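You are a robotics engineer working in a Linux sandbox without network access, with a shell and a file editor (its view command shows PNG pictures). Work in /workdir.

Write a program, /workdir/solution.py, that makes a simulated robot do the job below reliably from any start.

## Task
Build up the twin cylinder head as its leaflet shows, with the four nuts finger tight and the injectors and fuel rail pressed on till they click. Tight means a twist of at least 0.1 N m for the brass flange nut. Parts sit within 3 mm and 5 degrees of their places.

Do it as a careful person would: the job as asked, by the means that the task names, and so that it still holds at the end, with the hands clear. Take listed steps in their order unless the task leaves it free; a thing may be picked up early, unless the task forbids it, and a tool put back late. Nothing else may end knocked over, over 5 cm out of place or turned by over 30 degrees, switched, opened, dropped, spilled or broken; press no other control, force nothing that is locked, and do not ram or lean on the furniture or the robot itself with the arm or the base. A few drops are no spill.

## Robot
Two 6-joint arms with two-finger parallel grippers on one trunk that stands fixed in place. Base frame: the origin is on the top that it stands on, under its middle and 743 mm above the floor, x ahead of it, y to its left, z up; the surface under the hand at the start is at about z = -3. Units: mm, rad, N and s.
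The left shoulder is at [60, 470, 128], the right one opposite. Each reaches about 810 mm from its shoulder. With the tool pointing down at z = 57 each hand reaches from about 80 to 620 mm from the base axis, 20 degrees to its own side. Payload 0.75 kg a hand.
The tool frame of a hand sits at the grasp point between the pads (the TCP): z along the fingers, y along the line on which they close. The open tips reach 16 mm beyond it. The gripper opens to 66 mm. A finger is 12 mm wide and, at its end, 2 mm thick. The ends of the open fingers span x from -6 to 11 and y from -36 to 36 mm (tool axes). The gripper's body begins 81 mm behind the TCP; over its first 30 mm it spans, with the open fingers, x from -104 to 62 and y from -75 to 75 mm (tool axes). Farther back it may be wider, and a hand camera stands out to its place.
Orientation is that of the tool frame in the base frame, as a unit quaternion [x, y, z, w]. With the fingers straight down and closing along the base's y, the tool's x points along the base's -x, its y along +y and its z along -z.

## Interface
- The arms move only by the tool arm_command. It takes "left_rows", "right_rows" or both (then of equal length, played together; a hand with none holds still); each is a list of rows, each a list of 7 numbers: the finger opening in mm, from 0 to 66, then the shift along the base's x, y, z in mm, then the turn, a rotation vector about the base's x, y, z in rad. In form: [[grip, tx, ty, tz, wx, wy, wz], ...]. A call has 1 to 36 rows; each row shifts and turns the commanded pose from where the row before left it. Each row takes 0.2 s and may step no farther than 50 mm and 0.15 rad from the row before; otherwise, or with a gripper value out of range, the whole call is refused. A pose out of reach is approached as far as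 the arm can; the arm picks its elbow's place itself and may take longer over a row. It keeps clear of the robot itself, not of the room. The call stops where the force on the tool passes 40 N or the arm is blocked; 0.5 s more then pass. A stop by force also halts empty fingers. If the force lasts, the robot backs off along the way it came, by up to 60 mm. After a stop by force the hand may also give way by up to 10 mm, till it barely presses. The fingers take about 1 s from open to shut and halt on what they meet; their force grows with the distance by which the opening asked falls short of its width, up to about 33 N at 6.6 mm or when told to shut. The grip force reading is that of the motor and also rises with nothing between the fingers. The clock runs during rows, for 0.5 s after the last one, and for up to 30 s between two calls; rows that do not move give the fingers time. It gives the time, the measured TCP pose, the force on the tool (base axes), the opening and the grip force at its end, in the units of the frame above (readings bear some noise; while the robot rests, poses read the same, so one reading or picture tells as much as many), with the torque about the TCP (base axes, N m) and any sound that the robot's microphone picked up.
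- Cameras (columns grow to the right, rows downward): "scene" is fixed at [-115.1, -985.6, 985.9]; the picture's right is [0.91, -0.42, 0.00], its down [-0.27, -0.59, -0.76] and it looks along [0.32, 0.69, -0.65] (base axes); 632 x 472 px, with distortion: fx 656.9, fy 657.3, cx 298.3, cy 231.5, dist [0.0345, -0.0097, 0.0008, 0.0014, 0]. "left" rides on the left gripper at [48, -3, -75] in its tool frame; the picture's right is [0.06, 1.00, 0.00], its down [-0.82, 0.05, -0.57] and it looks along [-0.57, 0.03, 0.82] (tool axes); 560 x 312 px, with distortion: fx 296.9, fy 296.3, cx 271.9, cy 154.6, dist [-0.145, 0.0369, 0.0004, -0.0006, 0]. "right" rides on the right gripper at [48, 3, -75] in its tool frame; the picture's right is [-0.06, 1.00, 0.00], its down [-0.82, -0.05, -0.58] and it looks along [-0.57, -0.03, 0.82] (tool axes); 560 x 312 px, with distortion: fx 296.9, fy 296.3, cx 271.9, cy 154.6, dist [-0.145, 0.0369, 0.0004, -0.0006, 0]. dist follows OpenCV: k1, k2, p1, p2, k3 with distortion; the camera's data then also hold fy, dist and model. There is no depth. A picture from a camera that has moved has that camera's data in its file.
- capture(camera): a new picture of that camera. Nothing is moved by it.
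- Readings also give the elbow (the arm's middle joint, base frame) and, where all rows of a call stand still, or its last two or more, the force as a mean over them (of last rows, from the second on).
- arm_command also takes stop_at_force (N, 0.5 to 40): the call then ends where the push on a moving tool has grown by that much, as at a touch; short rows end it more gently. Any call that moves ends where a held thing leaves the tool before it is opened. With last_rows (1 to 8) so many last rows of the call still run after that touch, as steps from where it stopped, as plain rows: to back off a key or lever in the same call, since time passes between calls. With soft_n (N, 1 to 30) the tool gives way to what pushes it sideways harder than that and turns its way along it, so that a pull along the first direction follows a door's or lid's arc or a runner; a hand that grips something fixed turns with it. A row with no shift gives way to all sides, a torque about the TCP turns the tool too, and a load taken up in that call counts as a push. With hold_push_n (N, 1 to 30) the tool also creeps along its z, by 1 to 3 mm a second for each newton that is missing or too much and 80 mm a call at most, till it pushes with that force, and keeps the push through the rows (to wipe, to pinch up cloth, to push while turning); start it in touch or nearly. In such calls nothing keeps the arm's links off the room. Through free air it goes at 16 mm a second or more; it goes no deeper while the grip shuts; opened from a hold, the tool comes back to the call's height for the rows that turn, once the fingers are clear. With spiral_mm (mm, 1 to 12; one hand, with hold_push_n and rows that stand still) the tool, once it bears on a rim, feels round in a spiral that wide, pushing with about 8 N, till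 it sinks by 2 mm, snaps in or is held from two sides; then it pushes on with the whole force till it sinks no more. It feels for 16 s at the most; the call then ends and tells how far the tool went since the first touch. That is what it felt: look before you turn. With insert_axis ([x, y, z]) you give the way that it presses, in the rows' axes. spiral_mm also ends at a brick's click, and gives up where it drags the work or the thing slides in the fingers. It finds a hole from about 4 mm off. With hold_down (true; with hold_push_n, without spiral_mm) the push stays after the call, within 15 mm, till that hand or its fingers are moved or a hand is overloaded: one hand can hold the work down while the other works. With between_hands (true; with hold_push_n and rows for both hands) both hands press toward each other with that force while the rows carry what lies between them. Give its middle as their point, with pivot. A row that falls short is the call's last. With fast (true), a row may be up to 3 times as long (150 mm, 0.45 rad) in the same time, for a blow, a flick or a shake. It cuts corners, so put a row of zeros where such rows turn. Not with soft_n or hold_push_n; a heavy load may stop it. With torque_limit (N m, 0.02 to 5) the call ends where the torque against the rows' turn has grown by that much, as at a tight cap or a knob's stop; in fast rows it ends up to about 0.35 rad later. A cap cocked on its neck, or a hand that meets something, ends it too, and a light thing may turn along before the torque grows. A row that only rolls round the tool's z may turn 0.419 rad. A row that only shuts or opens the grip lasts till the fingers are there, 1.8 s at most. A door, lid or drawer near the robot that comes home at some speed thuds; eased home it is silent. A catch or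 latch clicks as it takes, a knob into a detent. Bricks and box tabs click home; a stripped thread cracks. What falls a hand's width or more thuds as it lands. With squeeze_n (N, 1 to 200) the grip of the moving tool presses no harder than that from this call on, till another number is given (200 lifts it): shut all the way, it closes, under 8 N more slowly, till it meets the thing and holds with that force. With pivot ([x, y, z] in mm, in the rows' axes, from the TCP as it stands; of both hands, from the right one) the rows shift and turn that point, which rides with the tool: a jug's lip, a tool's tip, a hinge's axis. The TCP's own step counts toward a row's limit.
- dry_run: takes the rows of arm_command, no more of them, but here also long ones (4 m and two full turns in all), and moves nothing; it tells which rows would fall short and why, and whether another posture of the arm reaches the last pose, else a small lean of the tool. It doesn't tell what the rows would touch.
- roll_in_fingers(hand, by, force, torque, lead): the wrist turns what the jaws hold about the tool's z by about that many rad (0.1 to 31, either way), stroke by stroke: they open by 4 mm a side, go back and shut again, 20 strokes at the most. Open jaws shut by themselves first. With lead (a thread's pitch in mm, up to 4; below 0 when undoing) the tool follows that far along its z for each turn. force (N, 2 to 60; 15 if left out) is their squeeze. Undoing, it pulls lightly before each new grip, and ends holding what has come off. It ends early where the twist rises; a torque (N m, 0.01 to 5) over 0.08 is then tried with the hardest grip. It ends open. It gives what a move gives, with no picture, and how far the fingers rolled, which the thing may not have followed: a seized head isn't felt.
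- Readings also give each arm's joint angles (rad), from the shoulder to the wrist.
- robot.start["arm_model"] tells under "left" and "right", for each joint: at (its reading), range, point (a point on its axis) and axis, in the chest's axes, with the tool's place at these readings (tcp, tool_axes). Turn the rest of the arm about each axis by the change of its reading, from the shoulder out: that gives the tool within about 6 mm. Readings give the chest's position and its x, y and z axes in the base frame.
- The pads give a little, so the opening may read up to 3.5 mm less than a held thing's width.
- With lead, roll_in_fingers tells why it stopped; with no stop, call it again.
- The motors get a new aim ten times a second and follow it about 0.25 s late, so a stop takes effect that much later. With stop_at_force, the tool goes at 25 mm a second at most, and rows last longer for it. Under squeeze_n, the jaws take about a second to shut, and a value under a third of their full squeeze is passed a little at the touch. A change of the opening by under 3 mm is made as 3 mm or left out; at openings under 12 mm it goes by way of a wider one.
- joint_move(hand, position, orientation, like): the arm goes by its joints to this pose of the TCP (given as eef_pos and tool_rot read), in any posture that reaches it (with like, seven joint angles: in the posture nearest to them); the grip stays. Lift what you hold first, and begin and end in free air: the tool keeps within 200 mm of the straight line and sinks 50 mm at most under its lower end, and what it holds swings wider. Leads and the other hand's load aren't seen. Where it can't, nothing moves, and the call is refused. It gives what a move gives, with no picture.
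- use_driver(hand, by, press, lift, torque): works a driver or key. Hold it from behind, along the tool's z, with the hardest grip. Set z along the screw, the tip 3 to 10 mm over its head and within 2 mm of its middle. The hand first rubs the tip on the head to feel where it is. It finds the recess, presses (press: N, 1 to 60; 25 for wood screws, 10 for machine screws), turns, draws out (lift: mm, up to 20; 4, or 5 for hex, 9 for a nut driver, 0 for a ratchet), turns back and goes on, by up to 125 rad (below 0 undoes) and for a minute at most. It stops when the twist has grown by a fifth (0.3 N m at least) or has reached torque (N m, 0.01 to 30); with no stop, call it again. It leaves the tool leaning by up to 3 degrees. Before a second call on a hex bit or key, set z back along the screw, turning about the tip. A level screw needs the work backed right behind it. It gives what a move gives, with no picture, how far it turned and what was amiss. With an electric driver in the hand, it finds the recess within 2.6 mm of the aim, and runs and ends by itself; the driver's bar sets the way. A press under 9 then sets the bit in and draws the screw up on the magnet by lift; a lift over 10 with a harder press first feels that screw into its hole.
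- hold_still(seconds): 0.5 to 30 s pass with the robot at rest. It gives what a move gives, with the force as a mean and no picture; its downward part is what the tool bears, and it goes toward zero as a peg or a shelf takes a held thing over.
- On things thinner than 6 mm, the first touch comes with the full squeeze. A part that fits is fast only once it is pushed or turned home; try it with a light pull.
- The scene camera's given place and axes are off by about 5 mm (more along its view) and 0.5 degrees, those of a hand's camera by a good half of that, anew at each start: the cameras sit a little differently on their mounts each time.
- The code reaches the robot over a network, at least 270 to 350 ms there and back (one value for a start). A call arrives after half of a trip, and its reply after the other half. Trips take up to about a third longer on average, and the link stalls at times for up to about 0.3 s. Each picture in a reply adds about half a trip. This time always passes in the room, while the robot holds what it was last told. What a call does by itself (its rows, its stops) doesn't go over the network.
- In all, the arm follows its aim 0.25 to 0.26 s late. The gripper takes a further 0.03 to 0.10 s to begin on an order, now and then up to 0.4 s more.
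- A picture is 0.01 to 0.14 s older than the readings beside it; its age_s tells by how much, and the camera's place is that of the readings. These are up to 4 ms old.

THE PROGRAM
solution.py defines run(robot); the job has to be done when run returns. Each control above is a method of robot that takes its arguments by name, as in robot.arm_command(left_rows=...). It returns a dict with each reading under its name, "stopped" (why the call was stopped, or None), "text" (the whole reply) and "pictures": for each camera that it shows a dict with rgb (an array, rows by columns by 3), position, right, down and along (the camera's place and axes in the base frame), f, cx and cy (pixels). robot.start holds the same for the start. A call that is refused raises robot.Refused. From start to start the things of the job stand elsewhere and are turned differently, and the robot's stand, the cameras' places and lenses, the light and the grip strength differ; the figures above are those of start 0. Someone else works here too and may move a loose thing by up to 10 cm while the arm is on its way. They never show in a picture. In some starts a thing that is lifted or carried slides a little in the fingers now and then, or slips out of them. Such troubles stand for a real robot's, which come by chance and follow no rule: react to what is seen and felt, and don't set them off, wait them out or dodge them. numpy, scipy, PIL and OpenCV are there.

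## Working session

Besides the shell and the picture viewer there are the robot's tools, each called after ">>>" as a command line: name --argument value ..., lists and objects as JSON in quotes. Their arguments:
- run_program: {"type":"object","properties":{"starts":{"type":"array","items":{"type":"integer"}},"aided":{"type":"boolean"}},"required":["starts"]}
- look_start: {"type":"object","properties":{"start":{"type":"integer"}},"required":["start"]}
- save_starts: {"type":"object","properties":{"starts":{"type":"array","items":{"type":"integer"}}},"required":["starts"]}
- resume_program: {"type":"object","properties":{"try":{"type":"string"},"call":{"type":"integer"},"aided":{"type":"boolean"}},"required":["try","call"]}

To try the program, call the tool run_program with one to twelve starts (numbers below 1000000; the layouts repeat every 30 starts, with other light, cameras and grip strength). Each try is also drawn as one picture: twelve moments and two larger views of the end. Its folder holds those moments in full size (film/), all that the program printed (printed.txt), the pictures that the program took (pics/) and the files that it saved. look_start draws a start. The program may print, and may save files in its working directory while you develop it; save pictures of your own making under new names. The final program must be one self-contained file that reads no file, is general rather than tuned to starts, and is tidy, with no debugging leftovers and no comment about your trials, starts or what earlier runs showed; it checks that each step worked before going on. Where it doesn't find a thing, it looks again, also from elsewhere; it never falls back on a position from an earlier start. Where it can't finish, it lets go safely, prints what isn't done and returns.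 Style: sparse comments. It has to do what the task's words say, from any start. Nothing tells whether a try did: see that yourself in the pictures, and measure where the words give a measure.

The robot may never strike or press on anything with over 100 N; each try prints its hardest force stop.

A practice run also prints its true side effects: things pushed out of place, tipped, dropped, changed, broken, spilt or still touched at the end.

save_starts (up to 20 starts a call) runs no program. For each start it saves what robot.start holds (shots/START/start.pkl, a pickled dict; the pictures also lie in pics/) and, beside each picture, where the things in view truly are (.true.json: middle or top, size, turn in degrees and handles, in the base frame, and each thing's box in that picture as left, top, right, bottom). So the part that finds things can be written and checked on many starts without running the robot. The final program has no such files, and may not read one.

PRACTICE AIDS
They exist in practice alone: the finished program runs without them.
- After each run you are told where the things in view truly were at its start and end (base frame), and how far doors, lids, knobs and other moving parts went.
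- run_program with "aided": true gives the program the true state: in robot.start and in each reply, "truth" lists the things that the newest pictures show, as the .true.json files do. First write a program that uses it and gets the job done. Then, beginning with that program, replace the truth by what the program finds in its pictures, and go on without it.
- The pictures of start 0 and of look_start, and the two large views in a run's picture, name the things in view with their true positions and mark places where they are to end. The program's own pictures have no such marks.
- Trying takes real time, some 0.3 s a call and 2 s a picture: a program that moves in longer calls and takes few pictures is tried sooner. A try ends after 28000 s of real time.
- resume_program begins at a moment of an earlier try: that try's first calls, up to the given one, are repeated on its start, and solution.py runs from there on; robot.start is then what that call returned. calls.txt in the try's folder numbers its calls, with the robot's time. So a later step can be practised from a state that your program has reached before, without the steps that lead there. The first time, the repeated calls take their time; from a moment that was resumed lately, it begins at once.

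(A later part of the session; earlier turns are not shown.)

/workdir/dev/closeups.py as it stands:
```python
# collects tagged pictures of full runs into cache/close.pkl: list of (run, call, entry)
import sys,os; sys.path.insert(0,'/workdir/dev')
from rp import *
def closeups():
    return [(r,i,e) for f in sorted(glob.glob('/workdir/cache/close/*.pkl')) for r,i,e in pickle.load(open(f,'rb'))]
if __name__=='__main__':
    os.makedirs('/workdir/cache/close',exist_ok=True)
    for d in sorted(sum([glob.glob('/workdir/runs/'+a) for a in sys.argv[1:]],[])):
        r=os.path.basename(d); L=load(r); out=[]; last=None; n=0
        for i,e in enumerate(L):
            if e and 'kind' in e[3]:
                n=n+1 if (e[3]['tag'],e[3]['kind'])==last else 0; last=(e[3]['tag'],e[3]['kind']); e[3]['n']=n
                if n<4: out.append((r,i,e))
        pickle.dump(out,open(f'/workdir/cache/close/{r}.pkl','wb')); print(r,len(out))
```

```bash
cd /workdir && cat src/d_shape.py src/e_parts.py
```

```text
# ---------------------------------------------------------------- shapes, and fitting them to pictures

def lathe(*profile, sides=24):
    """Corners of a body of revolution about z, from (radius, height) pairs."""
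    return np.vstack([ring(radius, sides, z) for radius, z in profile])


class Shape:
    """Convex solids and rims of holes, sampled along their edges and over their faces."""

    def __init__(self, size, solids, rims=(), spacing=2.0):
        hulls = [ConvexHull(points * size) for points, _ in solids]
        self.planes = [np.unique(h.equations.round(4), axis=0) for h in hulls]
        self.solids = [h.points[h.vertices] for h in hulls]
        self.corners = np.vstack(self.solids)
        self.middle = (self.corners.min(0) + self.corners.max(0)) / 2
        self.radius = norm(self.corners - self.middle).max()
        edges, tones, faces, random = [], [], [], np.random.default_rng(0)
        for number, (hull, (_, tone)) in enumerate(zip(hulls, solids)):
            normals, own = hull.equations[:, :3], []
            for i, k in itertools.product(range(len(normals)), range(3)):
                other = hull.neighbors[i, k]
                if i < other and normals[i] @ normals[other] < 0.9999:
                    a, b = hull.points[np.delete(hull.simplices[i], k)]
                    count = int(norm(b - a) / spacing) + 1
                    own += [(a + (b - a) * (n + .5) / count, (b - a) / count, normals[i], normals[other])
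                            for n in range(count)]
            own = np.array(own)
            edges.append(own[self.outside(own[:, 0], number)])
            tones += [tone] * len(edges[-1])
            a, b, c = hull.points[hull.simplices].transpose(1, 0, 2)
            area = np.cumsum(norm(np.cross(b - a, c - a)) / 2)
            which = np.searchsorted(area, np.arange(0, area[-1], 2 * spacing ** 2))
            points = np.einsum("nk,knd->nd", random.dirichlet([1, 1, 1], len(which)), np.array([a, b, c])[:, which])
            faces.append(np.c_[points, normals[which], np.full(len(which), tone)][self.outside(points, number)])
        faces = np.vstack(faces)
        for T, radius in rims:
            points = apply(T, ring(radius, 20)) * size
            normal = np.tile(T[:3, 2], (20, 1))
            edges.append(np.stack([points, (np.roll(points, -1, 0) - np.roll(points, 1, 0)) / 2, normal, normal], 1))
            tones += [DARK] * 20
            if radius < 10:
                faces = faces[norm(faces[:, :3] - T[:3, 3] * size) > radius * size]
        self.edges, self.tones, self.faces = np.vstack(edges), np.array(tones), faces
        bend = (self.edges[:, 2] * self.edges[:, 3]).sum(1)
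        self.sharp = (bend < 0.75) | (bend > 0.9999)

    def outside(self, points, number):
        return np.all([(points @ p[:, :3].T + p[:, 3]).max(1) > (0.02 if n != number else -1)
                       for n, p in enumerate(self.planes)], axis=0)

    def heights(self, pose, xy):
        """Height of the shape's top over each spot."""
        top = np.full(len(xy), -np.inf)
        for planes in self.planes:
            planes = planes @ inv(pose)
            z, upper = -(xy @ planes[:, :2].T + planes[:, 3]) / (planes[:, 2] + 1e-9), planes[:, 2] > -1e-9
            high = z[:, upper].min(1)
            top = np.where(high > z[:, ~upper].max(1), np.maximum(top, high), top)
        return top

    def unhidden(self, points, eye):
        free = np.ones(len(points), bool)
        for planes in self.planes:
            near = points @ planes[:, :3].T + planes[:, 3] + 0.1
            rate = (eye - points) @ planes[:, :3].T
            crossing = -near / (rate + 1e-9)
            free &= np.where(rate < 0, crossing, 0).max(1) > np.where(rate < 0, 1, crossing).min(1)
        return free

    def seen_edges(self, picture, pose):
        """Points, steps and weights of the edge pieces that a picture would show."""
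        eye = apply(inv(pose), picture.eye)
        views = unit(eye - self.edges[:, :1])
        facing = (self.edges[:, 2:] * views).sum(2)
        front = facing > 0
        lit = (front & ((2 * facing[..., None] * self.edges[:, 2:] - views) @ pose[2, :3] > 0.2)).any(1)
        shown = np.flatnonzero((front[:, 0] != front[:, 1]) | (front[:, 0] & self.sharp))
        shown = shown[self.unhidden(self.edges[shown, 0], eye)]
        return self.edges[shown, 0], self.edges[shown, 1], np.where(lit | (self.tones != STEEL), 1, 0.3)[shown]

    def seen_faces(self, picture, pose):
        """Points, tones and weights of the surface; metal shows its tone only where it mirrors the lights."""
        eye = apply(inv(pose), picture.eye)
        points, normals, tones = self.faces[:, :3], self.faces[:, 3:6], self.faces[:, 6].astype(int)
        views = unit(eye - points)
        facing = (views * normals).sum(1)
        lit = (2 * facing[:, None] * normals - views) @ pose[2, :3] > 0.3
        weights = facing * np.where(lit, 1, np.array([0.02, 0.3, 0.3, 1, 1])[tones]) * np.where(tones == DARK, 0.4, 1)
        shown = np.flatnonzero(facing > 0.3)
        shown = shown[self.unhidden(points[shown], eye)]
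        return points[shown], tones[shown], weights[shown]


def trace(picture, pose, points, steps):
    """Pixels, normals and lengths of edge pieces."""
    uv = picture.project(apply(pose, points))
    along = picture.project(apply(pose, points + 0.1 * steps)) - uv
    return uv, unit(along)[:, ::-1] * [1, -1], 10 * norm(along)


def agreement(shape, picture, pose, shifts=np.zeros((1, 3)), slack=1, most=400):
    """How well a picture shows the shape at each shifted pose (0 to 1)."""
    points, steps, worth = shape.seen_edges(picture, pose)
    _, normals, lengths = trace(picture, pose, points, steps)
    ways = np.round(np.arctan2(normals[:, 1], normals[:, 0]) * WAYS / np.pi).astype(int) % WAYS
    faces, tones, weights = shape.seen_faces(picture, pose)
    maps, shares = evidence(picture, slack), []
    height, width = picture.clear.shape
    for spots, layers, weight in (faces, WAYS + tones, weights), (points, ways, worth * lengths):
        some = np.searchsorted(np.cumsum(weight), (np.arange(most) + 0.5) * weight.sum() / most)
        some, weight = np.unique(some[some < len(spots)], return_counts=True)
        spots = apply(pose, spots[some])
        uv = picture.project(spots)
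        slope = np.stack([picture.project(spots + e) - uv for e in np.eye(3)], -1).astype(np.float32)
        u, v = ((uv[:, i, None] + 0.5 + slope[:, i] @ shifts.T).astype(np.int32) for i in (0, 1))
        cells = np.clip(v, 0, height - 1) * width + np.clip(u, 0, width - 1)
        in_view = weight @ picture.clear.ravel()[cells] / most
        shares.append(weight @ maps.ravel()[cells + layers[some, None] * height * width] / 255 / most
                      / np.maximum(in_view, 0.3))
    return shares[1] * (0.25 + 0.75 * shares[0])


def edge_offsets(picture, uv, normals, reach):
    """Distance and contrast of the likeliest edge along each normal."""
    offsets = np.arange(-reach - 1, reach + 1.01, 0.5)
    at = uv[:, None] + normals[:, None] * offsets[:, None]
    side = (normals[:, ::-1] * [1, -1])[:, None]
    values = sum(sample(picture.smooth, at + s * side) for s in (-1, 0, 1)) / 3
    slope = norm(values[:, 2:] - values[:, :-2]) / (values.mean((1, 2))[:, None] + 40)
    offsets = offsets[1:-1]
    peak = np.pad((slope[:, 1:-1] >= slope[:, :-2]) & (slope[:, 1:-1] > slope[:, 2:]), ((0, 0), (1, 1)))
    peak &= sample(picture.clear, at[:, 1:-1]) > 0.99
    merit = peak * slope / (slope + 0.15) * np.exp(-(offsets / reach) ** 2)
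    rows, best = np.arange(len(uv)), np.clip(merit.argmax(1), 1, len(offsets) - 2)
    a, b, c = (slope[rows, best + i] for i in (-1, 0, 1))
    return offsets[best] + 0.25 * np.clip((c - a) / (2 * b - a - c + 1e-9), -1, 1), b * peak[rows, best]


def crispness(shape, picture, pose):
    """The share of the shape's edges in view that lie right on an edge of the picture."""
    points, steps, worth = shape.seen_edges(picture, pose)
    uv, normals, lengths = trace(picture, pose, points, steps)
    miss, contrast = edge_offsets(picture, uv, normals, 3)
    weights = worth * lengths * sample(picture.clear, uv)
    return weights @ (np.minimum(contrast / 0.12, 1) * np.exp(-miss ** 2 / 2)) / (weights.sum() + 1e-6)


def leeway(spread, axes=np.eye(3)):
    """Columns of the moves by which a pose may be off: along three axes and about them."""
    return np.kron(np.eye(2), axes) * spread


def refine(shape, picture, pose, freedom, reaches=(5, 4, 3, 2, 2)):
    """Move a pose, within its freedom, till the shape's edges lie on the picture's."""
    total = np.zeros(freedom.shape[1])
    for reach in reaches:
        middle = apply(pose, shape.middle)
        points, steps, worth = shape.seen_edges(picture, pose)
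        uv, normals, lengths = trace(picture, pose, points, steps)
        misses, contrast = edge_offsets(picture, uv, normals, reach)
        points = apply(pose, points)
        slope = np.stack([((picture.project(points + 0.01 * e) - uv) * normals).sum(1) for e in np.eye(3)], 1) * 100
        rows = np.c_[slope, np.cross(points - middle, slope)] @ freedom
        weights = worth * lengths * np.minimum(contrast / 0.15, 1) ** 2
        weights /= 10 + weights.sum() / 20
        step = 0 * total
        for width in (0.8 * reach, 0.5 * reach, 0.35 * reach):
            weighted = rows.T * weights / (1 + ((misses - rows @ step) / width) ** 2) ** 2
            step = np.linalg.solve(weighted @ rows + np.eye(len(total)), weighted @ misses - total)
        total += step
        step = freedom @ step
        pose = shift(*(middle + step[:3])) @ spin(step[3:]) @ shift(*-middle) @ pose
    return pose


def search(shape, picture, poses, reach, ways, keep=2):
    """The likeliest of these poses, each shifted along one or two ways by up to reach."""
    scale = picture.focal[0] / norm(apply(poses[0], shape.middle) - picture.eye)
    slack = int(np.clip(max(shape.radius / 25, reach / 12) * scale + 0.5, 1, 3))
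    pace = 1.2 * slack / scale
    shifts = grid(*[pace * np.arange(-int(reach / pace), int(reach / pace) + 1)] * len(ways)) @ ways
    shifts = shifts[norm(shifts) <= reach]
    found = []
    for pose in poses:
        scores = agreement(shape, picture, pose, shifts, slack, 120) * (1 - 0.05 * (norm(shifts) / reach) ** 2)
        found.append((scores.max(), shift(*shifts[scores.argmax()]) @ pose))
    return [pose for _, pose in sorted(found, key=lambda f: -f[0])[:keep]]


# ---------------------------------------------------------------- the parts

Grip = collections.namedtuple("Grip", "pose width cost seats")
QUARTER = np.pi / 2
CAM_HEIGHT, STUD_TOP, STUD_X, PEDESTAL_Y = 28.7, 55.0, 23.1, 94.0
PORT_X, PORT_Y, PORT_Z = MARKS[-1]
BORES = (-58.9, -21.0, 21.0, 58.9)


def rod(radius, start, end, sides=24):
    return apply(turn(1, QUARTER), lathe((radius, start), (radius, end), sides=sides))


def both(*values):
    return sorted({sign * value for value in values for sign in (1, -1)})


def block(x, y, z, chamfer):
    """Corners of a box with these half sizes and all its edges chamfered."""
    return np.vstack([grid(*[both(half) for half in np.array([x, y, z]) - chamfer * (1 - way)]) for way in np.eye(3)])


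def head_shape(size):
    solids = [grid(both(49.4), both(111), [-67, 0]), grid([-95.4, -49], both(69), [-67, PORT_Z]),
              grid([-103, 69], both(133), [-DECK_HEIGHT, -67])]
    for y in both(PEDESTAL_Y):
        solids.append(grid(both(31), [y - 8.3, y + 8.3], [0, CAM_HEIGHT]))
        solids += [lathe((4, CAM_HEIGHT), (4, STUD_TOP), sides=8) + [x, y, 0] for x in both(STUD_X)]
    return Shape(size, [(solid, STEEL) for solid in solids], spacing=8)


class Kind:
    """What a sort of part looks like, how it may lie, how it is held and where it goes."""
    name, tone, symmetry, long_axis = "", STEEL, 1, 0
    enough = 0.3  # likeness from which a fit is believed
    surround = 8.0  # width of the band round it that lacks its tone
    usual_rests, plain_rests, bench_rests = 1, 3, 3  # how many of its rests are common, told apart from afar, and used
    lying = (4, 4, 1, 0.007, 0.007, 0.1)  # how far a guess of its pose may be off: along, across, up, and about these
    entry = release = 0.0  # heights over its seat at which it meets the head, and is let go

    def __init__(self, size):
        self.size = size
        self.entry, self.release = size * self.entry, size * self.release
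        self.twins = np.array([turn(2, 2 * np.pi * i / self.symmetry) for i in range(self.symmetry)])
        self.shape, self.seats, self.rests, self.grips = None, [], [], []

    def freedom(self, pose):
        way = pose[:3, self.long_axis]
        return leeway(self.lying, turn(2, np.arctan2(way[1], way[0]))[:3, :3])

    def add_rest(self, turned, gap=0.0):
        middle, low = apply(turned, self.shape.middle), apply(turned, self.shape.corners)[:, 2].min()
        self.rests.append(shift(-middle[0], -middle[1], gap * self.size - low) @ turned)

    def add_seat(self, x, y, z, yaw=0.0):
        self.seats.append(shift(*(self.size * np.array([x, y, z]))) @ turn(2, yaw))

    def add_grips(self, point, width, depth, leans, yaw=0.0, sway=0.0, cost=0.0, seats=False, offset=TIP_X):
        """Grips with the fingertips reaching depth beyond a point, leaned about the line on which they close."""
        base = shift(*(self.size * np.array(point))) @ turn(2, yaw) @ turn(0, sway)
        for lean, flip in itertools.product(leans, (0, np.pi)):
            pose = base @ turn(1, lean) @ DOWN @ turn(2, flip) @ shift(-offset, 0, depth - TIP_Z)
            self.grips.append(Grip(pose, width * self.size, cost, seats))


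class Tappet(Kind):
    name, symmetry, enough, entry, release = "tappet", 24, 0.4, 16.0, 7.0
    plain_rests, lying = 2, (4, 4, 1, 0.007, 0.007, 0.02)

    def __init__(self, size):
        super().__init__(size)
        self.shape = Shape(size, [(lathe((15.85, 0), (15.85, 25.5)), STEEL)], [(shift(z=26), 12.7)], 2.5)
        for tilt in 0, QUARTER, np.pi:
            self.add_rest(turn(1, tilt))
        for y in BORES:
            self.add_seat(0, y, -16)
        self.add_grips((0, 0, 18), 31.7, 5, (0, 0.2, 0.4, 0.6), seats=True)
        self.add_grips((0, 0, 14), 31.7, 5, QUARTER * np.array([0.5, 1, 1.5, 2]))


class Camshaft(Kind):
    name, surround, entry, release = "camshaft", 0.0, 16.0, -1.0
    usual_rests, bench_rests = 2, 1
    lying = (4, 4, 3, 0.2, 0.03, 0.05)

    def __init__(self, size):
        super().__init__(size)
        solids = [(rod(10.45, -125, 116.3), DARK), (rod(31.5, -140.2, -124.6), DARK),
                  (rod(15.8, -108.7, -104.4), STEEL), (rod(12.5, -104.4, -84.2), STEEL),
                  (rod(15.8, -84.2, -80.2), STEEL), (rod(12.5, 85, 108.1), STEEL)]
        for x, nose in zip(BORES, (-0.89, 0.89, -1.51, 1.51)):
            lobe = np.vstack([rod(15.75, x - 6.85, x + 6.85), rod(6.45, x - 6.85, x + 6.85) + 17 * EZ])
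            solids.append((apply(turn(0, nose), lobe), STEEL))
        self.shape = Shape(size, solids, spacing=4)
        self.add_rest(turn(1, 0.078))
        self.add_rest(np.eye(4), 8)
        self.add_seat(0, 0, CAM_HEIGHT, -QUARTER)
        for x, sway in (BORES[0], -0.38), (BORES[1], 0.38):
            self.add_grips((x, 0, 0), 32, 8, both(0, 0.25), sway=sway, seats=True)
        for sway in both(0, 0.3):
            self.add_grips((0, 0, 0), 20.9, 7, [0], sway=sway, cost=6, seats=True)


class Cap(Kind):
    name, symmetry, enough, entry, release = "cap", 2, 0.45, STUD_TOP - CAM_HEIGHT, 10.0

    def __init__(self, size):
        super().__init__(size)
        end = lathe((8.95, 0), (8.95, 18.7))
        self.shape = Shape(size, [(np.vstack([end + 23 * EX, end - 23 * EX]), STEEL)],
                           [(shift(x, 0, 18.7), 4.55) for x in both(STUD_X)], 2.5)
        for tilt in 0, QUARTER, np.pi:
            self.add_rest(turn(0, tilt))
        for y in both(PEDESTAL_Y):
            self.add_seat(0, y, CAM_HEIGHT)
        for sway in both(0, 0.15, 0.3):
            self.add_grips((0, 0, 14), 17.9, 6, (0, 0.2, 0.4), sway=sway, cost=12 * abs(sway), seats=abs(sway) < 0.2)
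            self.add_grips((0, 0, 14), 17.9, 6, (0.6, 0.8), sway=sway, cost=4 * abs(sway))


class Nut(Kind):
    name, tone, symmetry, enough, entry, release = "nut", BRASS, 6, 0.24, 7.6, 7.6

    def __init__(self, size):
        super().__init__(size)
        solids = [(lathe((8.45, 0), (8.45, 1.2)), BRASS), (lathe((7.3, 1.2), (7.3, 12.7), sides=6), BRASS)]
        self.shape = Shape(size, solids, [(shift(z=12.7), 4.45), (DOWN, 4.45)], 1.2)
        for tilt in 0, 1.77, np.pi:
            self.add_rest(turn(0, tilt))
        for y, x in itertools.product(both(PEDESTAL_Y), both(STUD_X)):
            self.add_seat(x, y, CAM_HEIGHT + 18.7)
        self.add_grips((0, 0, 9), 12.7, 4.5, [0], seats=True, offset=0)
        self.add_grips((0, 0, 9), 12.7, 3, (0.3, 0.55, 0.785))


class Injector(Kind):
    name, tone, long_axis, entry, release = "injector", GREEN, 2, 16.0, 2.0
    usual_rests, lying = 2, (4, 4, 1.5, 0.015, 0.015, 0.1)

    def __init__(self, size):
        super().__init__(size)
        seals = [(lathe((6.75, z - 0.9), (6.75, z + 0.9)), DARK) for z in (7, 60.9)]
        self.shape = Shape(size, [(lathe((9.7, 15.8), (10.6, 17.2), (10.6, 44.3), (8.05, 52)), GREEN),
                                  (lathe((5.15, 0), (6.6, 2), (6.6, 64.3), (5.15, 66.3)), STEEL),
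                                  (grid([5, 19], both(5.45), [35.9, 47.7]), DARK)] + seals, spacing=2.5)
        for roll in both(QUARTER):
            self.add_rest(turn(1, QUARTER) @ turn(2, roll))
        for y in both(PORT_Y):
            self.add_seat(PORT_X, y, PORT_Z - 16, np.pi)
        self.add_grips((4.2, 0, 41.5), 29.6, 6, both(0, 0.25), QUARTER, seats=True)
        for skew in both(0, 0.15, 0.3):
            self.add_grips((4.2, 0, 41.5), 29.6, 6, both(0.8, 0.95, 1.15, 1.35, QUARTER, 1.9, 2.2), QUARTER + skew,
                           cost=3 * abs(skew))
            self.add_grips((0, 0, 23), 21.2, 5.5, both(1.35, QUARTER, 1.9, 2.2), QUARTER + skew, cost=1)
            self.add_grips((0, 0, 58), 13.2, 5, both(0.95, 1.25, QUARTER), QUARTER + skew, cost=5)


class Rail(Kind):
    name, tone, symmetry, entry, release = "fuel rail", RED, 2, 12.0, 2.0

    def __init__(self, size):
        super().__init__(size)
        cups = [(lathe((11, -19.8), (11, -7)) + x * EX, RED) for x in both(PORT_Y)]
        self.shape = Shape(size, [(block(61.8, 9, 8.1, 2.6), RED), (rod(6.5, -70.2, 70.2, 6), BRASS)] + cups,
                           [(shift(x, 0, -19.8) @ DOWN, 7.3) for x in both(PORT_Y)], 3.5)
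        for tilt in 1.69, 0, np.pi:
            self.add_rest(turn(0, tilt))
        self.add_seat(PORT_X, 0, 22.5, QUARTER)
        for sway in both(0, 0.12, 0.24, 0.36):
            cost = 8 * abs(sway)
            self.add_grips((0, 0, 0), 16, 4.5, both(0, 0.25, 0.5, 0.7), sway=sway - QUARTER, cost=cost, seats=not sway)
            self.add_grips((0, 0, 0), 18, 5, (0, 0.3, 0.6), sway=sway, cost=cost, seats=not sway)
```

```bash
cd /workdir && cat src/f_find.py src/g_room.py
```

```text
# ---------------------------------------------------------------- finding parts

ROOM_LOW, ROOM_HIGH, CELL = np.array([-60.0, -760.0]), np.array([840.0, 760.0]), 2.0


def mosaic(pictures, tone, z):
    """Plan of a tone at the level z, mostly from the steepest views of each spot."""
    xs, ys = (np.arange(a + 1.5 * CELL, b, 4 * CELL) for a, b in zip(ROOM_LOW, ROOM_HIGH))
    points = grid(xs, ys, [z]).reshape(len(xs), len(ys), 3)
    total, count = 0.0, 1e-3
    for picture in pictures:
        coarse = np.dstack([picture.project(points), unit(picture.eye - points)[..., 2] ** 4])
        u, v, weight = cv2.split(cv2.resize(coarse.astype(np.float32), None, fx=4, fy=4))
        total = total + weight * cv2.remap(picture.tones[tone], u, v, cv2.INTER_LINEAR) / 255
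        count = count + weight * cv2.remap(picture.clear, u, v, cv2.INTER_NEAREST)
    return total / count


def grow(image, mm):
    cells = 2 * int(round(mm / CELL)) + 1
    return cv2.dilate(image, cv2.getStructuringElement(cv2.MORPH_ELLIPSE, (cells, cells)))


def footprint(points, half):
    patch = np.zeros((2 * half + 1,) * 2, np.float32)
    patch[tuple((points[:, :2] / CELL + half).round().astype(int).T)] = 1
    return cv2.morphologyEx(patch, cv2.MORPH_CLOSE, np.ones((5, 5)))


def likeness(shape, picture, pose):
    return agreement(shape, picture, pose)[0]


def locate(kind, picture, poses, reach, freedom=None):
    """Likeness and pose of the best fit near any of these poses."""
    fits = []
    for pose in search(kind.shape, picture, poses, reach, [EX, EY]):
        for _ in range(2):
            pose = refine(kind.shape, picture, pose, kind.freedom(pose) if freedom is None else freedom)
        fits.append((likeness(kind.shape, picture, pose), pose))
    return max(fits, key=lambda fit: fit[0])


class Survey:
    """Pictures of the bench, and what can be found in them."""

    def __init__(self, head, pictures):
        self.head, self.pictures, self.casting = head, pictures, head_shape(head.size)
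        self.bare = (mosaic(pictures, MAT, head.bench) > 0.3).astype(np.uint8)
        self.on_mat = np.uint8(cv2.blur(self.bare.astype(np.float32), (45, 45)) > 0.08)
        outline = (apply(head.pose, self.casting.corners)[:, 1::-1] - ROOM_LOW[::-1]) / CELL
        cv2.fillConvexPoly(self.on_mat, cv2.convexHull(outline.astype(np.int32)), 0)

    def guesses(self, kind, rest, level, count):
        """Places and turns at which a patch of the part's tone has its outline."""
        faces = kind.shape.faces
        upward = faces[:, 3:6] @ rest[2, :3] > (0.6 if kind.tone == STEEL else 0.1)
        top = apply(rest, faces[upward & (faces[:, 6] == kind.tone), :3])
        plan = mosaic(self.pictures, kind.tone, level + top[:, 2].mean())
        half, steps = int((kind.shape.radius + 14) / CELL), int(kind.shape.radius / 2) + 1
        best, yaws = np.zeros_like(plan), np.zeros_like(plan)
        for yaw in np.arange(steps) * 2 * np.pi / steps:
            body = footprint(apply(turn(2, yaw) @ rest, faces[:, :3]), half)
            window = grow(body, kind.surround) / grow(body, kind.surround).sum()
            patch = cv2.blur(footprint(apply(turn(2, yaw), top), half), (3, 3))
            patch -= (patch * window).sum()
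            spread = cv2.filter2D(plan ** 2, -1, window) - cv2.filter2D(plan, -1, window) ** 2
            response = cv2.filter2D(plan, -1, patch * window) / np.sqrt((spread + 0.01) * (patch ** 2 * window).sum())
            response *= 1 - cv2.filter2D(self.bare, cv2.CV_32F, body / body.sum())
            yaws[response > best] = yaw
            best = np.maximum(best, response)
        peaks = np.argwhere((best >= grow(best, 8 + kind.shape.radius / 10)) & (best > 0.15) & (self.on_mat > 0))
        peaks = peaks[np.argsort(-best[tuple(peaks.T)])[:count]]
        return [shift(*(ROOM_LOW + CELL * peak), level) @ turn(2, yaws[tuple(peak)]) for peak in peaks]

    def witnesses(self, shape, pose, count=3):
        """The pictures with the fullest, nearest and steepest view of a shape."""
        points = apply(pose, shape.faces[::len(shape.faces) // 30 + 1, :3])
        middle, back, merits = points.mean(0), inv(self.head.pose), []
        for picture in self.pictures:
            seen = picture.sees(points)
            if seen.any():
                seen &= self.casting.unhidden(apply(back, points + 2 * EZ), apply(back, picture.eye))
            merits.append(seen.mean() ** 4 * (picture.eye[2] - middle[2]) ** 2 / norm(picture.eye - middle) ** 3)
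        return [self.pictures[i] for i in np.argsort(merits)[::-1][:count] if merits[i] > 0.3 * max(merits)]

    def find(self, kind, rests):
        """Likeness and pose of all that looks like this sort of part, the best first."""
        found, shape = [], kind.shape
        yaws = (np.array([[0], [np.pi]]) + np.array([-1, 0, 1]) * 5 / shape.radius).ravel()
        for rest in rests:
            for guess in self.guesses(kind, rest, self.head.bench, 8):
                fits = [locate(kind, view, [guess @ turn(2, yaw) @ rest for yaw in yaws], max(10, shape.radius / 2.3))
                        for view in self.witnesses(shape, guess @ rest)]
                fits.sort(key=lambda fit: -fit[0])
                if fits:
                    found.append((np.mean([score for score, _ in fits[:2]]), fits[0][1]))
        distinct = []
        for score, pose in sorted(found, key=lambda fit: -fit[0]):
            if all(norm(apply(pose, shape.middle) - apply(other, shape.middle)) > 14 for _, other in distinct):
                distinct.append((score, pose))
        return distinct


# ---------------------------------------------------------------- keeping clear, and planning moves

HOVER, PLAY, RELEASE_PLAY = 55.0, 6.0, 3.0
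BLOCKED, RESTAGING = 60.0, 7.0
BODY = np.vstack([grid(both(0, 25), np.linspace(-75, 75, 7), [-81, -110]), grid([-36, 26], both(35), [-135, -160]),
                  grid([-92, -60], both(21), [-88, -150]), grid([-118], both(21), [-110, -150]),
                  grid([44, 62], both(10), [-72, -95]), ring(42, 8, -185), ring(42, 8, -225)])
Move = collections.namedtuple("Move", "cost index arm grip source target seats")


def finger_points(gap):
    corners = finger_sections(gap)[:4]
    corners = np.concatenate([np.linspace(*corners[:2], 5), np.linspace(*corners[1:3], 3)[1:], corners[3:]])
    points = np.concatenate([corners, (corners[:, :2] + corners[:, 2:]) / 2], 1).reshape(-1, 3)
    return np.vstack([points, points * [1, -1, 1]])


def cells(points):
    index = np.rint((np.clip(points[..., :2], ROOM_LOW, ROOM_HIGH - CELL) - ROOM_LOW) / CELL).astype(np.int32)
    return index[..., 0], index[..., 1]


def scatter(poses, points):
    return points @ poses[:, :3, :3].transpose(0, 2, 1) + poses[:, None, :3, 3]


class Part:
    def __init__(self, kind, pose):
        self.kind, self.pose, self.seat = kind, pose, None
        self.doubts = np.zeros((len(SIDE), len(kind.grips)))  # extra cost of grips that went wrong

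    @property
    def middle(self):
        return apply(self.pose, self.kind.shape.middle)


class Room:
    """Height maps: of what is surely there, and of what may be there as no picture shows the mat behind it."""

    def __init__(self, survey, parts, shoulders):
        self.bench, self.bare = survey.head.bench, survey.bare
        self.xy = ROOM_LOW + CELL * np.stack(np.indices(self.bare.shape), -1)
        self.carved = self.carve(survey.pictures)
        self.fixed = np.full(self.bare.shape, self.bench, np.float32)
        self.draw(self.fixed, survey.casting, survey.head.pose)
        for radius, height in (47, 60), (22, 600):
            self.fixed[norm(self.xy) < radius] = height
        for shoulder in shoulders:
            self.fixed[(np.abs(self.xy - shoulder[:2] + [20, 0]) < [130, 110]).all(2)] = self.bench + 2
            for radius, height in (95, 25), (72, 85), (55, 400):
                self.fixed[norm(self.xy - shoulder[:2]) < radius] = height
        self.bulky = self.bench
        self.update(parts)
        self.carved[(grow(self.sure, 10) > self.bench + 1) & (self.carved < 70)] = self.bench
        self.carved[grow(self.fixed, 14) > self.bench + 1] = self.bench
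        self.bulky = grow(-grow(-self.carved, 30), 24) - 45
        self.update(parts)

    def carve(self, pictures):
        spots = self.xy[::2, ::2].reshape(-1, 2)
        heights = np.where(self.bare[::2, ::2].ravel(), 0, 300).astype(np.float32)
        for level, picture in itertools.product((12, 25, 40, 60, 85, 115, 150, 200, 250), pictures):
            unsure = np.flatnonzero(heights > level)
            above = picture.eye[2] - self.bench
            if above > level + 20:
                behind = picture.eye[:2] + (spots[unsure] - picture.eye[:2]) * above / (above - level)
                mat = sample(picture.tones[MAT], picture.project(np.c_[behind, np.full(len(behind), self.bench)]))
                heights[unsure[(mat > 250) & (self.bare[cells(behind)] > 0)]] = level
        heights = heights.reshape(self.bare[::2, ::2].shape).repeat(2, 0).repeat(2, 1)
        # Tall things are stands that lean back from their front foot.
        x = self.xy[..., 0]
        behind_foot = x - np.maximum.accumulate(np.where(self.bare, x, -np.inf), 0)
        return (self.bench + np.minimum(heights, np.maximum(45, 3 * behind_foot))).astype(np.float32)

    def draw(self, heights, shape, pose):
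        rows, columns = cells(apply(pose, shape.corners))
        box = np.s_[rows.min():rows.max() + 1, columns.min():columns.max() + 1]
        top = shape.heights(pose, self.xy[box].reshape(-1, 2))
        heights[box] = np.maximum(heights[box], top.reshape(heights[box].shape))

    def update(self, parts):
        self.sure = self.fixed.copy()
        for part in parts:
            self.draw(self.sure, part.kind.shape, part.pose)
        maybe = np.maximum(self.sure, self.carved)
        firm = np.maximum(self.sure, self.bulky)
        self.maybe, self.near = maybe, grow(maybe, 14)
        self.finger_limits = [(firm + 0.5, BLOCKED), (grow(firm, 2), 3), (grow(maybe, 2), 1), (grow(maybe, 6), 0.5)]
        self.body_limits = [(grow(firm, 6) + 3, BLOCKED), (maybe, 10), (self.near + 8, 3), (grow(maybe, 30) + 16, 0.7)]

    def taken(self, points):
        """The share of these points that lie where something else is known to be."""
        return np.mean(self.maybe[cells(points)] > self.bench + 3)

    @staticmethod
    def crowding(poses, points, limits):
        """A cost for each pose that grows as these points come near anything."""
        points = scatter(poses.astype(np.float32), points.astype(np.float32))
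        at = cells(points)
        return sum(cost * (points[..., 2] < heights[at]).sum(1) ** 0.25 for heights, cost in limits)

    def way_cost(self, poses, load):
        """The same for a way through the air with the fingers open or round a load."""
        return (self.crowding(poses, BODY, self.body_limits) + self.crowding(poses, load, self.body_limits)).sum()

    def stages(self, kind, near):
        """Poses at which a part can be put down for a while: close to it, between the arms and before each."""
        spots = grid(np.arange(100, 500, 25), np.arange(-400, 401, 25))
        taken = (grow(1 - self.bare, 14) > 0) | (self.near > self.bench + 1)
        outline = kind.shape.faces[::len(kind.shape.faces) // 60 + 1, :3]
        stages = []
        for rest in kind.rests[:kind.bench_rests]:
            span = 2 * np.pi / (kind.symmetry if abs(rest[2, 2]) > 0.9 else 1)
            for yaw in np.arange(0, span - 0.01, np.pi / 6):
                poses = np.tile(shift(z=self.bench) @ turn(2, yaw) @ rest, (len(spots), 1, 1))
                poses[:, :2, 3] += spots
                poses = poses[~taken[cells(scatter(poses, outline))].any(1)]
                for anchor in [near[:2], *grid([110, 160], both(0, 50, 100)), *grid([230, 330, 430], both(220, 330))]:
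                    stages += list(poses[np.argsort(norm(poses[:, :2, 3] - anchor))[:1]])
        return stages

    def grasp_costs(self, arms, kind, poses, rise, play=PLAY):
        """The cost of holding a part at each pose, by arm, grip, pose and twin."""
        costs = np.full((len(arms), len(kind.grips), len(poses) * len(kind.twins)), np.inf)
        turned = (np.array(poses)[:, None] @ kind.twins).reshape(-1, 4, 4)
        for g, grip in enumerate(kind.grips):
            tools = turned @ grip.pose
            some = np.flatnonzero(tools[:, 2, 3] - 85 * tools[:, 2, 2] > self.bench + 30)
            some = some[tools[some, 2, 2] < 0.2]
            if not len(some):
                continue
            tools = tools[some]
            backed = tools @ shift(z=-HOVER)
            cost = (grip.cost + 2.5 * np.arccos(np.clip(-tools[:, 2, 2], -1, 1))
                    + self.crowding(tools, finger_points(grip.width + 2 * play), self.finger_limits)
                    + np.maximum(*(self.crowding(T, BODY, self.body_limits) for T in (tools, backed))))
            for a, arm in enumerate(arms):
                costs[a, g, some] = cost + np.max([arm.kin.strain(T) for T in (tools, shift(z=rise) @ tools)], 0)
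        return costs.reshape(len(arms), len(kind.grips), len(poses), -1)

    def plan(self, arms, part, goals, perches):
        """The first move of the best way to bring a part to one of the goals, regripping it where needed."""
        kind = part.kind
        picks = self.grasp_costs(arms, kind, [part.pose], 30)[:, :, 0] + part.doubts[..., None]
        places = self.grasp_costs(arms, kind, goals, kind.entry - kind.release + 6, RELEASE_PLAY)
        places[:, [not grip.seats for grip in kind.grips]] = np.inf
        targets, ahead = list(goals), np.zeros(len(goals))
        if (picks.min(2) + places.min((2, 3))).min() > picks.min() + places.min() + RESTAGING:
            stages = self.stages(kind, part.middle) + perches
            places = np.concatenate([places, self.grasp_costs(arms, kind, stages, 30)], 2)
            holds = places.min(3)
            detour = RESTAGING + np.array([norm(stage[:3, 3] - part.middle) for stage in stages]) / 500
            targets, ahead = targets + stages, np.r_[ahead, np.full(len(stages), np.inf)]
            for _ in range(4):
                onward = (holds + (holds + ahead).min(2, keepdims=True)).min((0, 1))
                ahead[len(goals):] = onward[len(goals):] + detour
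        total = picks.min(2)[..., None] + places.min(3) + ahead
        a, g, t = np.unravel_index(total.argmin(), total.shape)
        return Move(total.min(), (a, g), arms[a], kind.grips[g], part.pose @ kind.twins[picks[a, g].argmin()],
                    targets[t] @ kind.twins[places[a, g, t].argmin()], t < len(goals))
```

```bash
cd /workdir && cat dev/tfeel.py dev/full.py dev/build.py dev/ed.py
```

```text
import sys; sys.path.insert(0,'/workdir/dev')
from closeups import *
C=closeups(); rnd=np.random.default_rng(1); out=[]
def first(kind,p,pose):
    x,y,z=p.tool[:3,:3].T; level=unit(np.cross(y,EZ))
    free=np.c_[leeway((.25,.5,.25,.03,.005,.02),p.tool[:3,:3]),np.r_[1.5*level,0,0,0]]
    fits=[refine(kind.shape,p,shift(*d*level)@pose,free) for d in (0,-1.5,1.5)]
    return fits[np.argmax([crispness(kind.shape,p,T) for T in fits]*np.array([1.1,1,1]))]
def track(kind,p,held,down0):
    tool=p.tool; R=tool[:3,:3]; sh=kind.shape; pose=tool@held
    tight=leeway((.25,.25,.25,.005,.005,.005),R); s0=crispness(sh,p,refine(sh,p,pose,tight,(2,2)))
    downs=np.array([down0,-tool[2,:3]])*[1,0,1]@R.T
    tip=tool@shift(TIP_X,0,TIP_Z-4); pivot=np.r_[np.cross(R[:,1],apply(pose,sh.middle)-tip[:3,3]),R[:,1]]
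    free=np.c_[tight,2*np.c_[downs,0*downs].T,.03*pivot]
    tilts=np.array(both(0,2,4,7))/max(sh.radius,30)
    st=search(sh,p,[tip@turn(1,t)@inv(tip)@pose for t in tilts],10,downs,3)+[pose]
    fits=[refine(sh,p,T,free) for T in st]
    sc=[crispness(sh,p,T)-.4*norm(between(pose,T)[3:]) for T in fits]
    return s0,max(sc),fits[np.argmax(sc)]
def err(kind,p,A,B):
    R=p.tool[:3,:3]; return np.r_[((apply(B,kind.shape.middle)-apply(A,kind.shape.middle))@R)[[0,2]],np.degrees(between(A,B)[3:]@R[:,1])]
if __name__=='__main__':
  for r,i,e in C:
    if e[3]['tag']!='feel' or r<'020' or hash(r[-1])%1: continue
    p=pic([e],0); k=p.kind
    if e[3]['n']==0:
        T=first(k,p,p.pose); held=inv(p.tool)@T; down0=-p.tool[2,:3]; d=err(k,p,p.pose,T)
        if np.abs(d).max()>1: print('first',r,i,k.name,d.round(1))
        continue
    if e[3]['n']>2: continue
    s0,s1,T=track(k,p,held,down0); d=err(k,p,p.tool@held,T); rec=[r,i,k.name,s0,s1,d]
    s=rnd.uniform(2,6); th=rnd.normal()*.04; tip=shift(TIP_X,0,TIP_Z-4)
    wrong=shift(*-s*down0*[1,0,1])@tip@turn(1,th)@inv(tip)@held
    s0,s1,T=track(k,p,wrong,down0); out.append(rec+[s,np.degrees(th),s0,s1,err(k,p,p.tool@held,T)])
  pickle.dump(out,open('/tmp/tfeel.pkl','wb'))
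  for name in sorted({o[2] for o in out}):
    O=[o for o in out if o[2]==name]; print(name,len(O),'s0',np.percentile([o[3] for o in O],[0,50]),'gain null',np.percentile([o[4]-o[3] for o in O],[50,90,100]),'gain slid',np.percentile([o[9]-o[8] for o in O],[0,10,50]),'err rms',np.sqrt(np.mean([o[10]**2 for o in O],0)))
    for o in O:
        if o[4]-o[3]>.05: print('   null',o[0],o[1],f'{o[3]:.2f} {o[4]:.2f}',o[5].round(1))
        elif np.abs(o[10]/[1.3,2,3]).max()>1 or o[9]-o[8]<.05: print('   slid',o[0],o[1],f'{o[6]:.1f} {o[7]:.1f} {o[8]:.2f} {o[9]:.2f}',o[10].round(1))
SC=[0]
def f1(v): return '['+' '.join(f'{x:.1f}' for x in v)+']'
def pose6(T): d=between(np.eye(4),T); return f1(d[:3])+f1(np.degrees(d[3:]))
def tru(part,frame=None):
    tr=[t for t in RB[0].truth or [] if t['name'].endswith(part.kind.name)]
    if not tr: return ''
    t=min(tr,key=lambda t:norm(t['centre']-part.middle)); return f"truth-mine {f1(t['centre']-part.middle)} tilt {t['tilt']} yaw {t['yaw']}"
def hook(cls,name,after=None,before=None):
    f=getattr(cls,name)
    def g(s,*a,**k):
        if before: before(s,*a,**k)
        try: r=f(s,*a,**k)
        except Setback as e:
            if not hasattr(e,'told'): e.told=1; D('SETBACK in',name,':',e)
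            raise
        if after: after(s,r,*a,**k)
        return r
    setattr(cls,name,g)
_locate=locate
def locate(*a,**k):
    r=_locate(*a,**k); SC[0]=r[0]; return r
_look=Arm.look
def look(s):
    p=_look(s); s.last=p; TAG('',camera=p.camera,tool=p.tool,gap=p.gap,mat=s.kin.mat,size=JOB[0].head.size if JOB[0].head.state is not None else 1); return p
Arm.look=look
def shown(j,part,tag): TAG(tag,kind=type(part.kind).__name__,pose=part.pose); return f'{likeness(part.kind.shape,j.arm.last,part.pose):.2f}'
def hp(j,T): return f1(apply(inv(j.head.pose),T[:3,3])/j.head.size)
def save(): pickle.dump(LOG,open('log.pkl','wb'))
hook(Job,'__init__',lambda j,r,robot:(JOB.__setitem__(0,j),RB.__setitem__(0,robot)))
hook(Job,'explore',lambda j,r:(D('HEAD',f1(j.head.state*[1,1,1,57.3,100]),'pics',len(j.head.pictures),'missing',[j.missing(k) for k in j.kinds]),TAG('explored',state=j.head.state,err=[a.kin.error for a in j.arms]),keep_world(j)))
hook(Job,'install',lambda j,r,k,n:D('DONE',k.name,n),lambda j,k,n:D('== install',k.name,n))
hook(Job,'choose',lambda j,r,k,s:D('plan',r[1].arm.hand,f'cost {r[1].cost:.0f} grip {r[1].index[1]}','from',f1(r[0].middle),'SEAT' if r[1].seats else 'stage '+f1(r[1].target[:3,3])))
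hook(Job,'seek',lambda j,r,k,n:D('seek',k.name,f1(n),'missing',j.missing(k),f1(j.parts[-1].middle),f'up {j.parts[-1].pose[2,2]:.1f}'))
hook(Job,'adopt',None,lambda j,k,found,e:j.room and D(' found',' '.join(f'{s:.2f}@{apply(T,k.shape.middle)[0]:.0f},{apply(T,k.shape.middle)[1]:.0f}/{T[2,2]:.0f}' for s,T in found[:6])))
hook(Job,'spot',lambda j,r,p,reach:D(' spot',shown(j,p,'spot'),f1(p.middle-j._m),f'z {apply(p.pose,p.kind.shape.corners)[:,2].min()-j.head.bench:.1f}',tru(p)),lambda j,p,reach:setattr(j,'_m',p.middle))
hook(Job,'pick',None,lambda j,p,m:setattr(j,'_move',m))
hook(Job,'feel',lambda j,r,p,**k:D(' feel',shown(j,p,'feel'),f'alt {SC[0]:.2f} gap {j.arm.gap-j._move.grip.width:.1f}',pose6(j.held@j._move.grip.pose),'at',hp(j,p.pose),tru(p)))
hook(Job,'misfit',lambda j,r,p,s:D(' misfit',shown(j,p,'misfit'),f1(r[:3]@j.head.pose[:3,:3]),f1(np.degrees(r[3:]@j.head.pose[:3,:3])),tru(p)))
hook(Arm,'press',lambda a,r,F:D('  press',f1(F),hp(JOB[0],a.pose),'gap',a.gap))
hook(Arm,'twist',lambda a,r,ang,*x,**k:ang>0 and D('  twist',f'q6 {a.q[5]:.2f}',hp(JOB[0],a.pose),'gap',a.gap,'STOP' if r else '',[t['centre'][2] for t in RB[0].truth or [] if 'nut' in t['name'] and norm(t['centre']-a.pose[:3,3])<25]))
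hook(Job,'sight_nut',lambda j,r,p,s:D(' sight',shown(j,p,'sight'),f1(p.pose[:3,3]-s[:3,3]),f'yaw {np.degrees(np.arctan2(p.pose[1,0],p.pose[0,0]))%60:.0f}',tru(p)))
for n in ('lower','bring','start_nut','run_down','fit','recover','travel','let_go','carry'): hook(Job,n)
_run=run
def resumed(robot):
    j=restore(robot)
    if j is None: return _run(robot)
    if 'experiment' in globals(): return experiment(j)
    j.explore=lambda: None; globals()['Job']=lambda robot: j; _run(robot)
def run(robot): guarded(resumed,robot)
import sys,glob
src=''.join(open(f).read() for f in sorted(glob.glob('/workdir/src/*.py')))
open('/workdir/dev/sol.py','w').write(src.rstrip()+'\n')
if len(sys.argv)>1:
    src+='\n'+open('/workdir/dev/wrap.py').read()+'\n'+'\n'.join(open(a).read() for a in sys.argv[1:])
open('/workdir/solution.py','w').write(src.rstrip()+'\n')
compile(src,'solution.py','exec')
def sub(f,a,b):
    f='/workdir/'+f; s=open(f).read(); assert s.count(a)==1,(f,s.count(a),a); open(f,'w').write(s.replace(a,b))
def span(f,a,b,new):
    f='/workdir/'+f; s=open(f).read(); assert s.count(a)==1,(f,s.count(a),a); i=s.index(a); j=s.index(b,i+1) if b else len(s); open(f,'w').write(s[:i]+new+s[j:])
```

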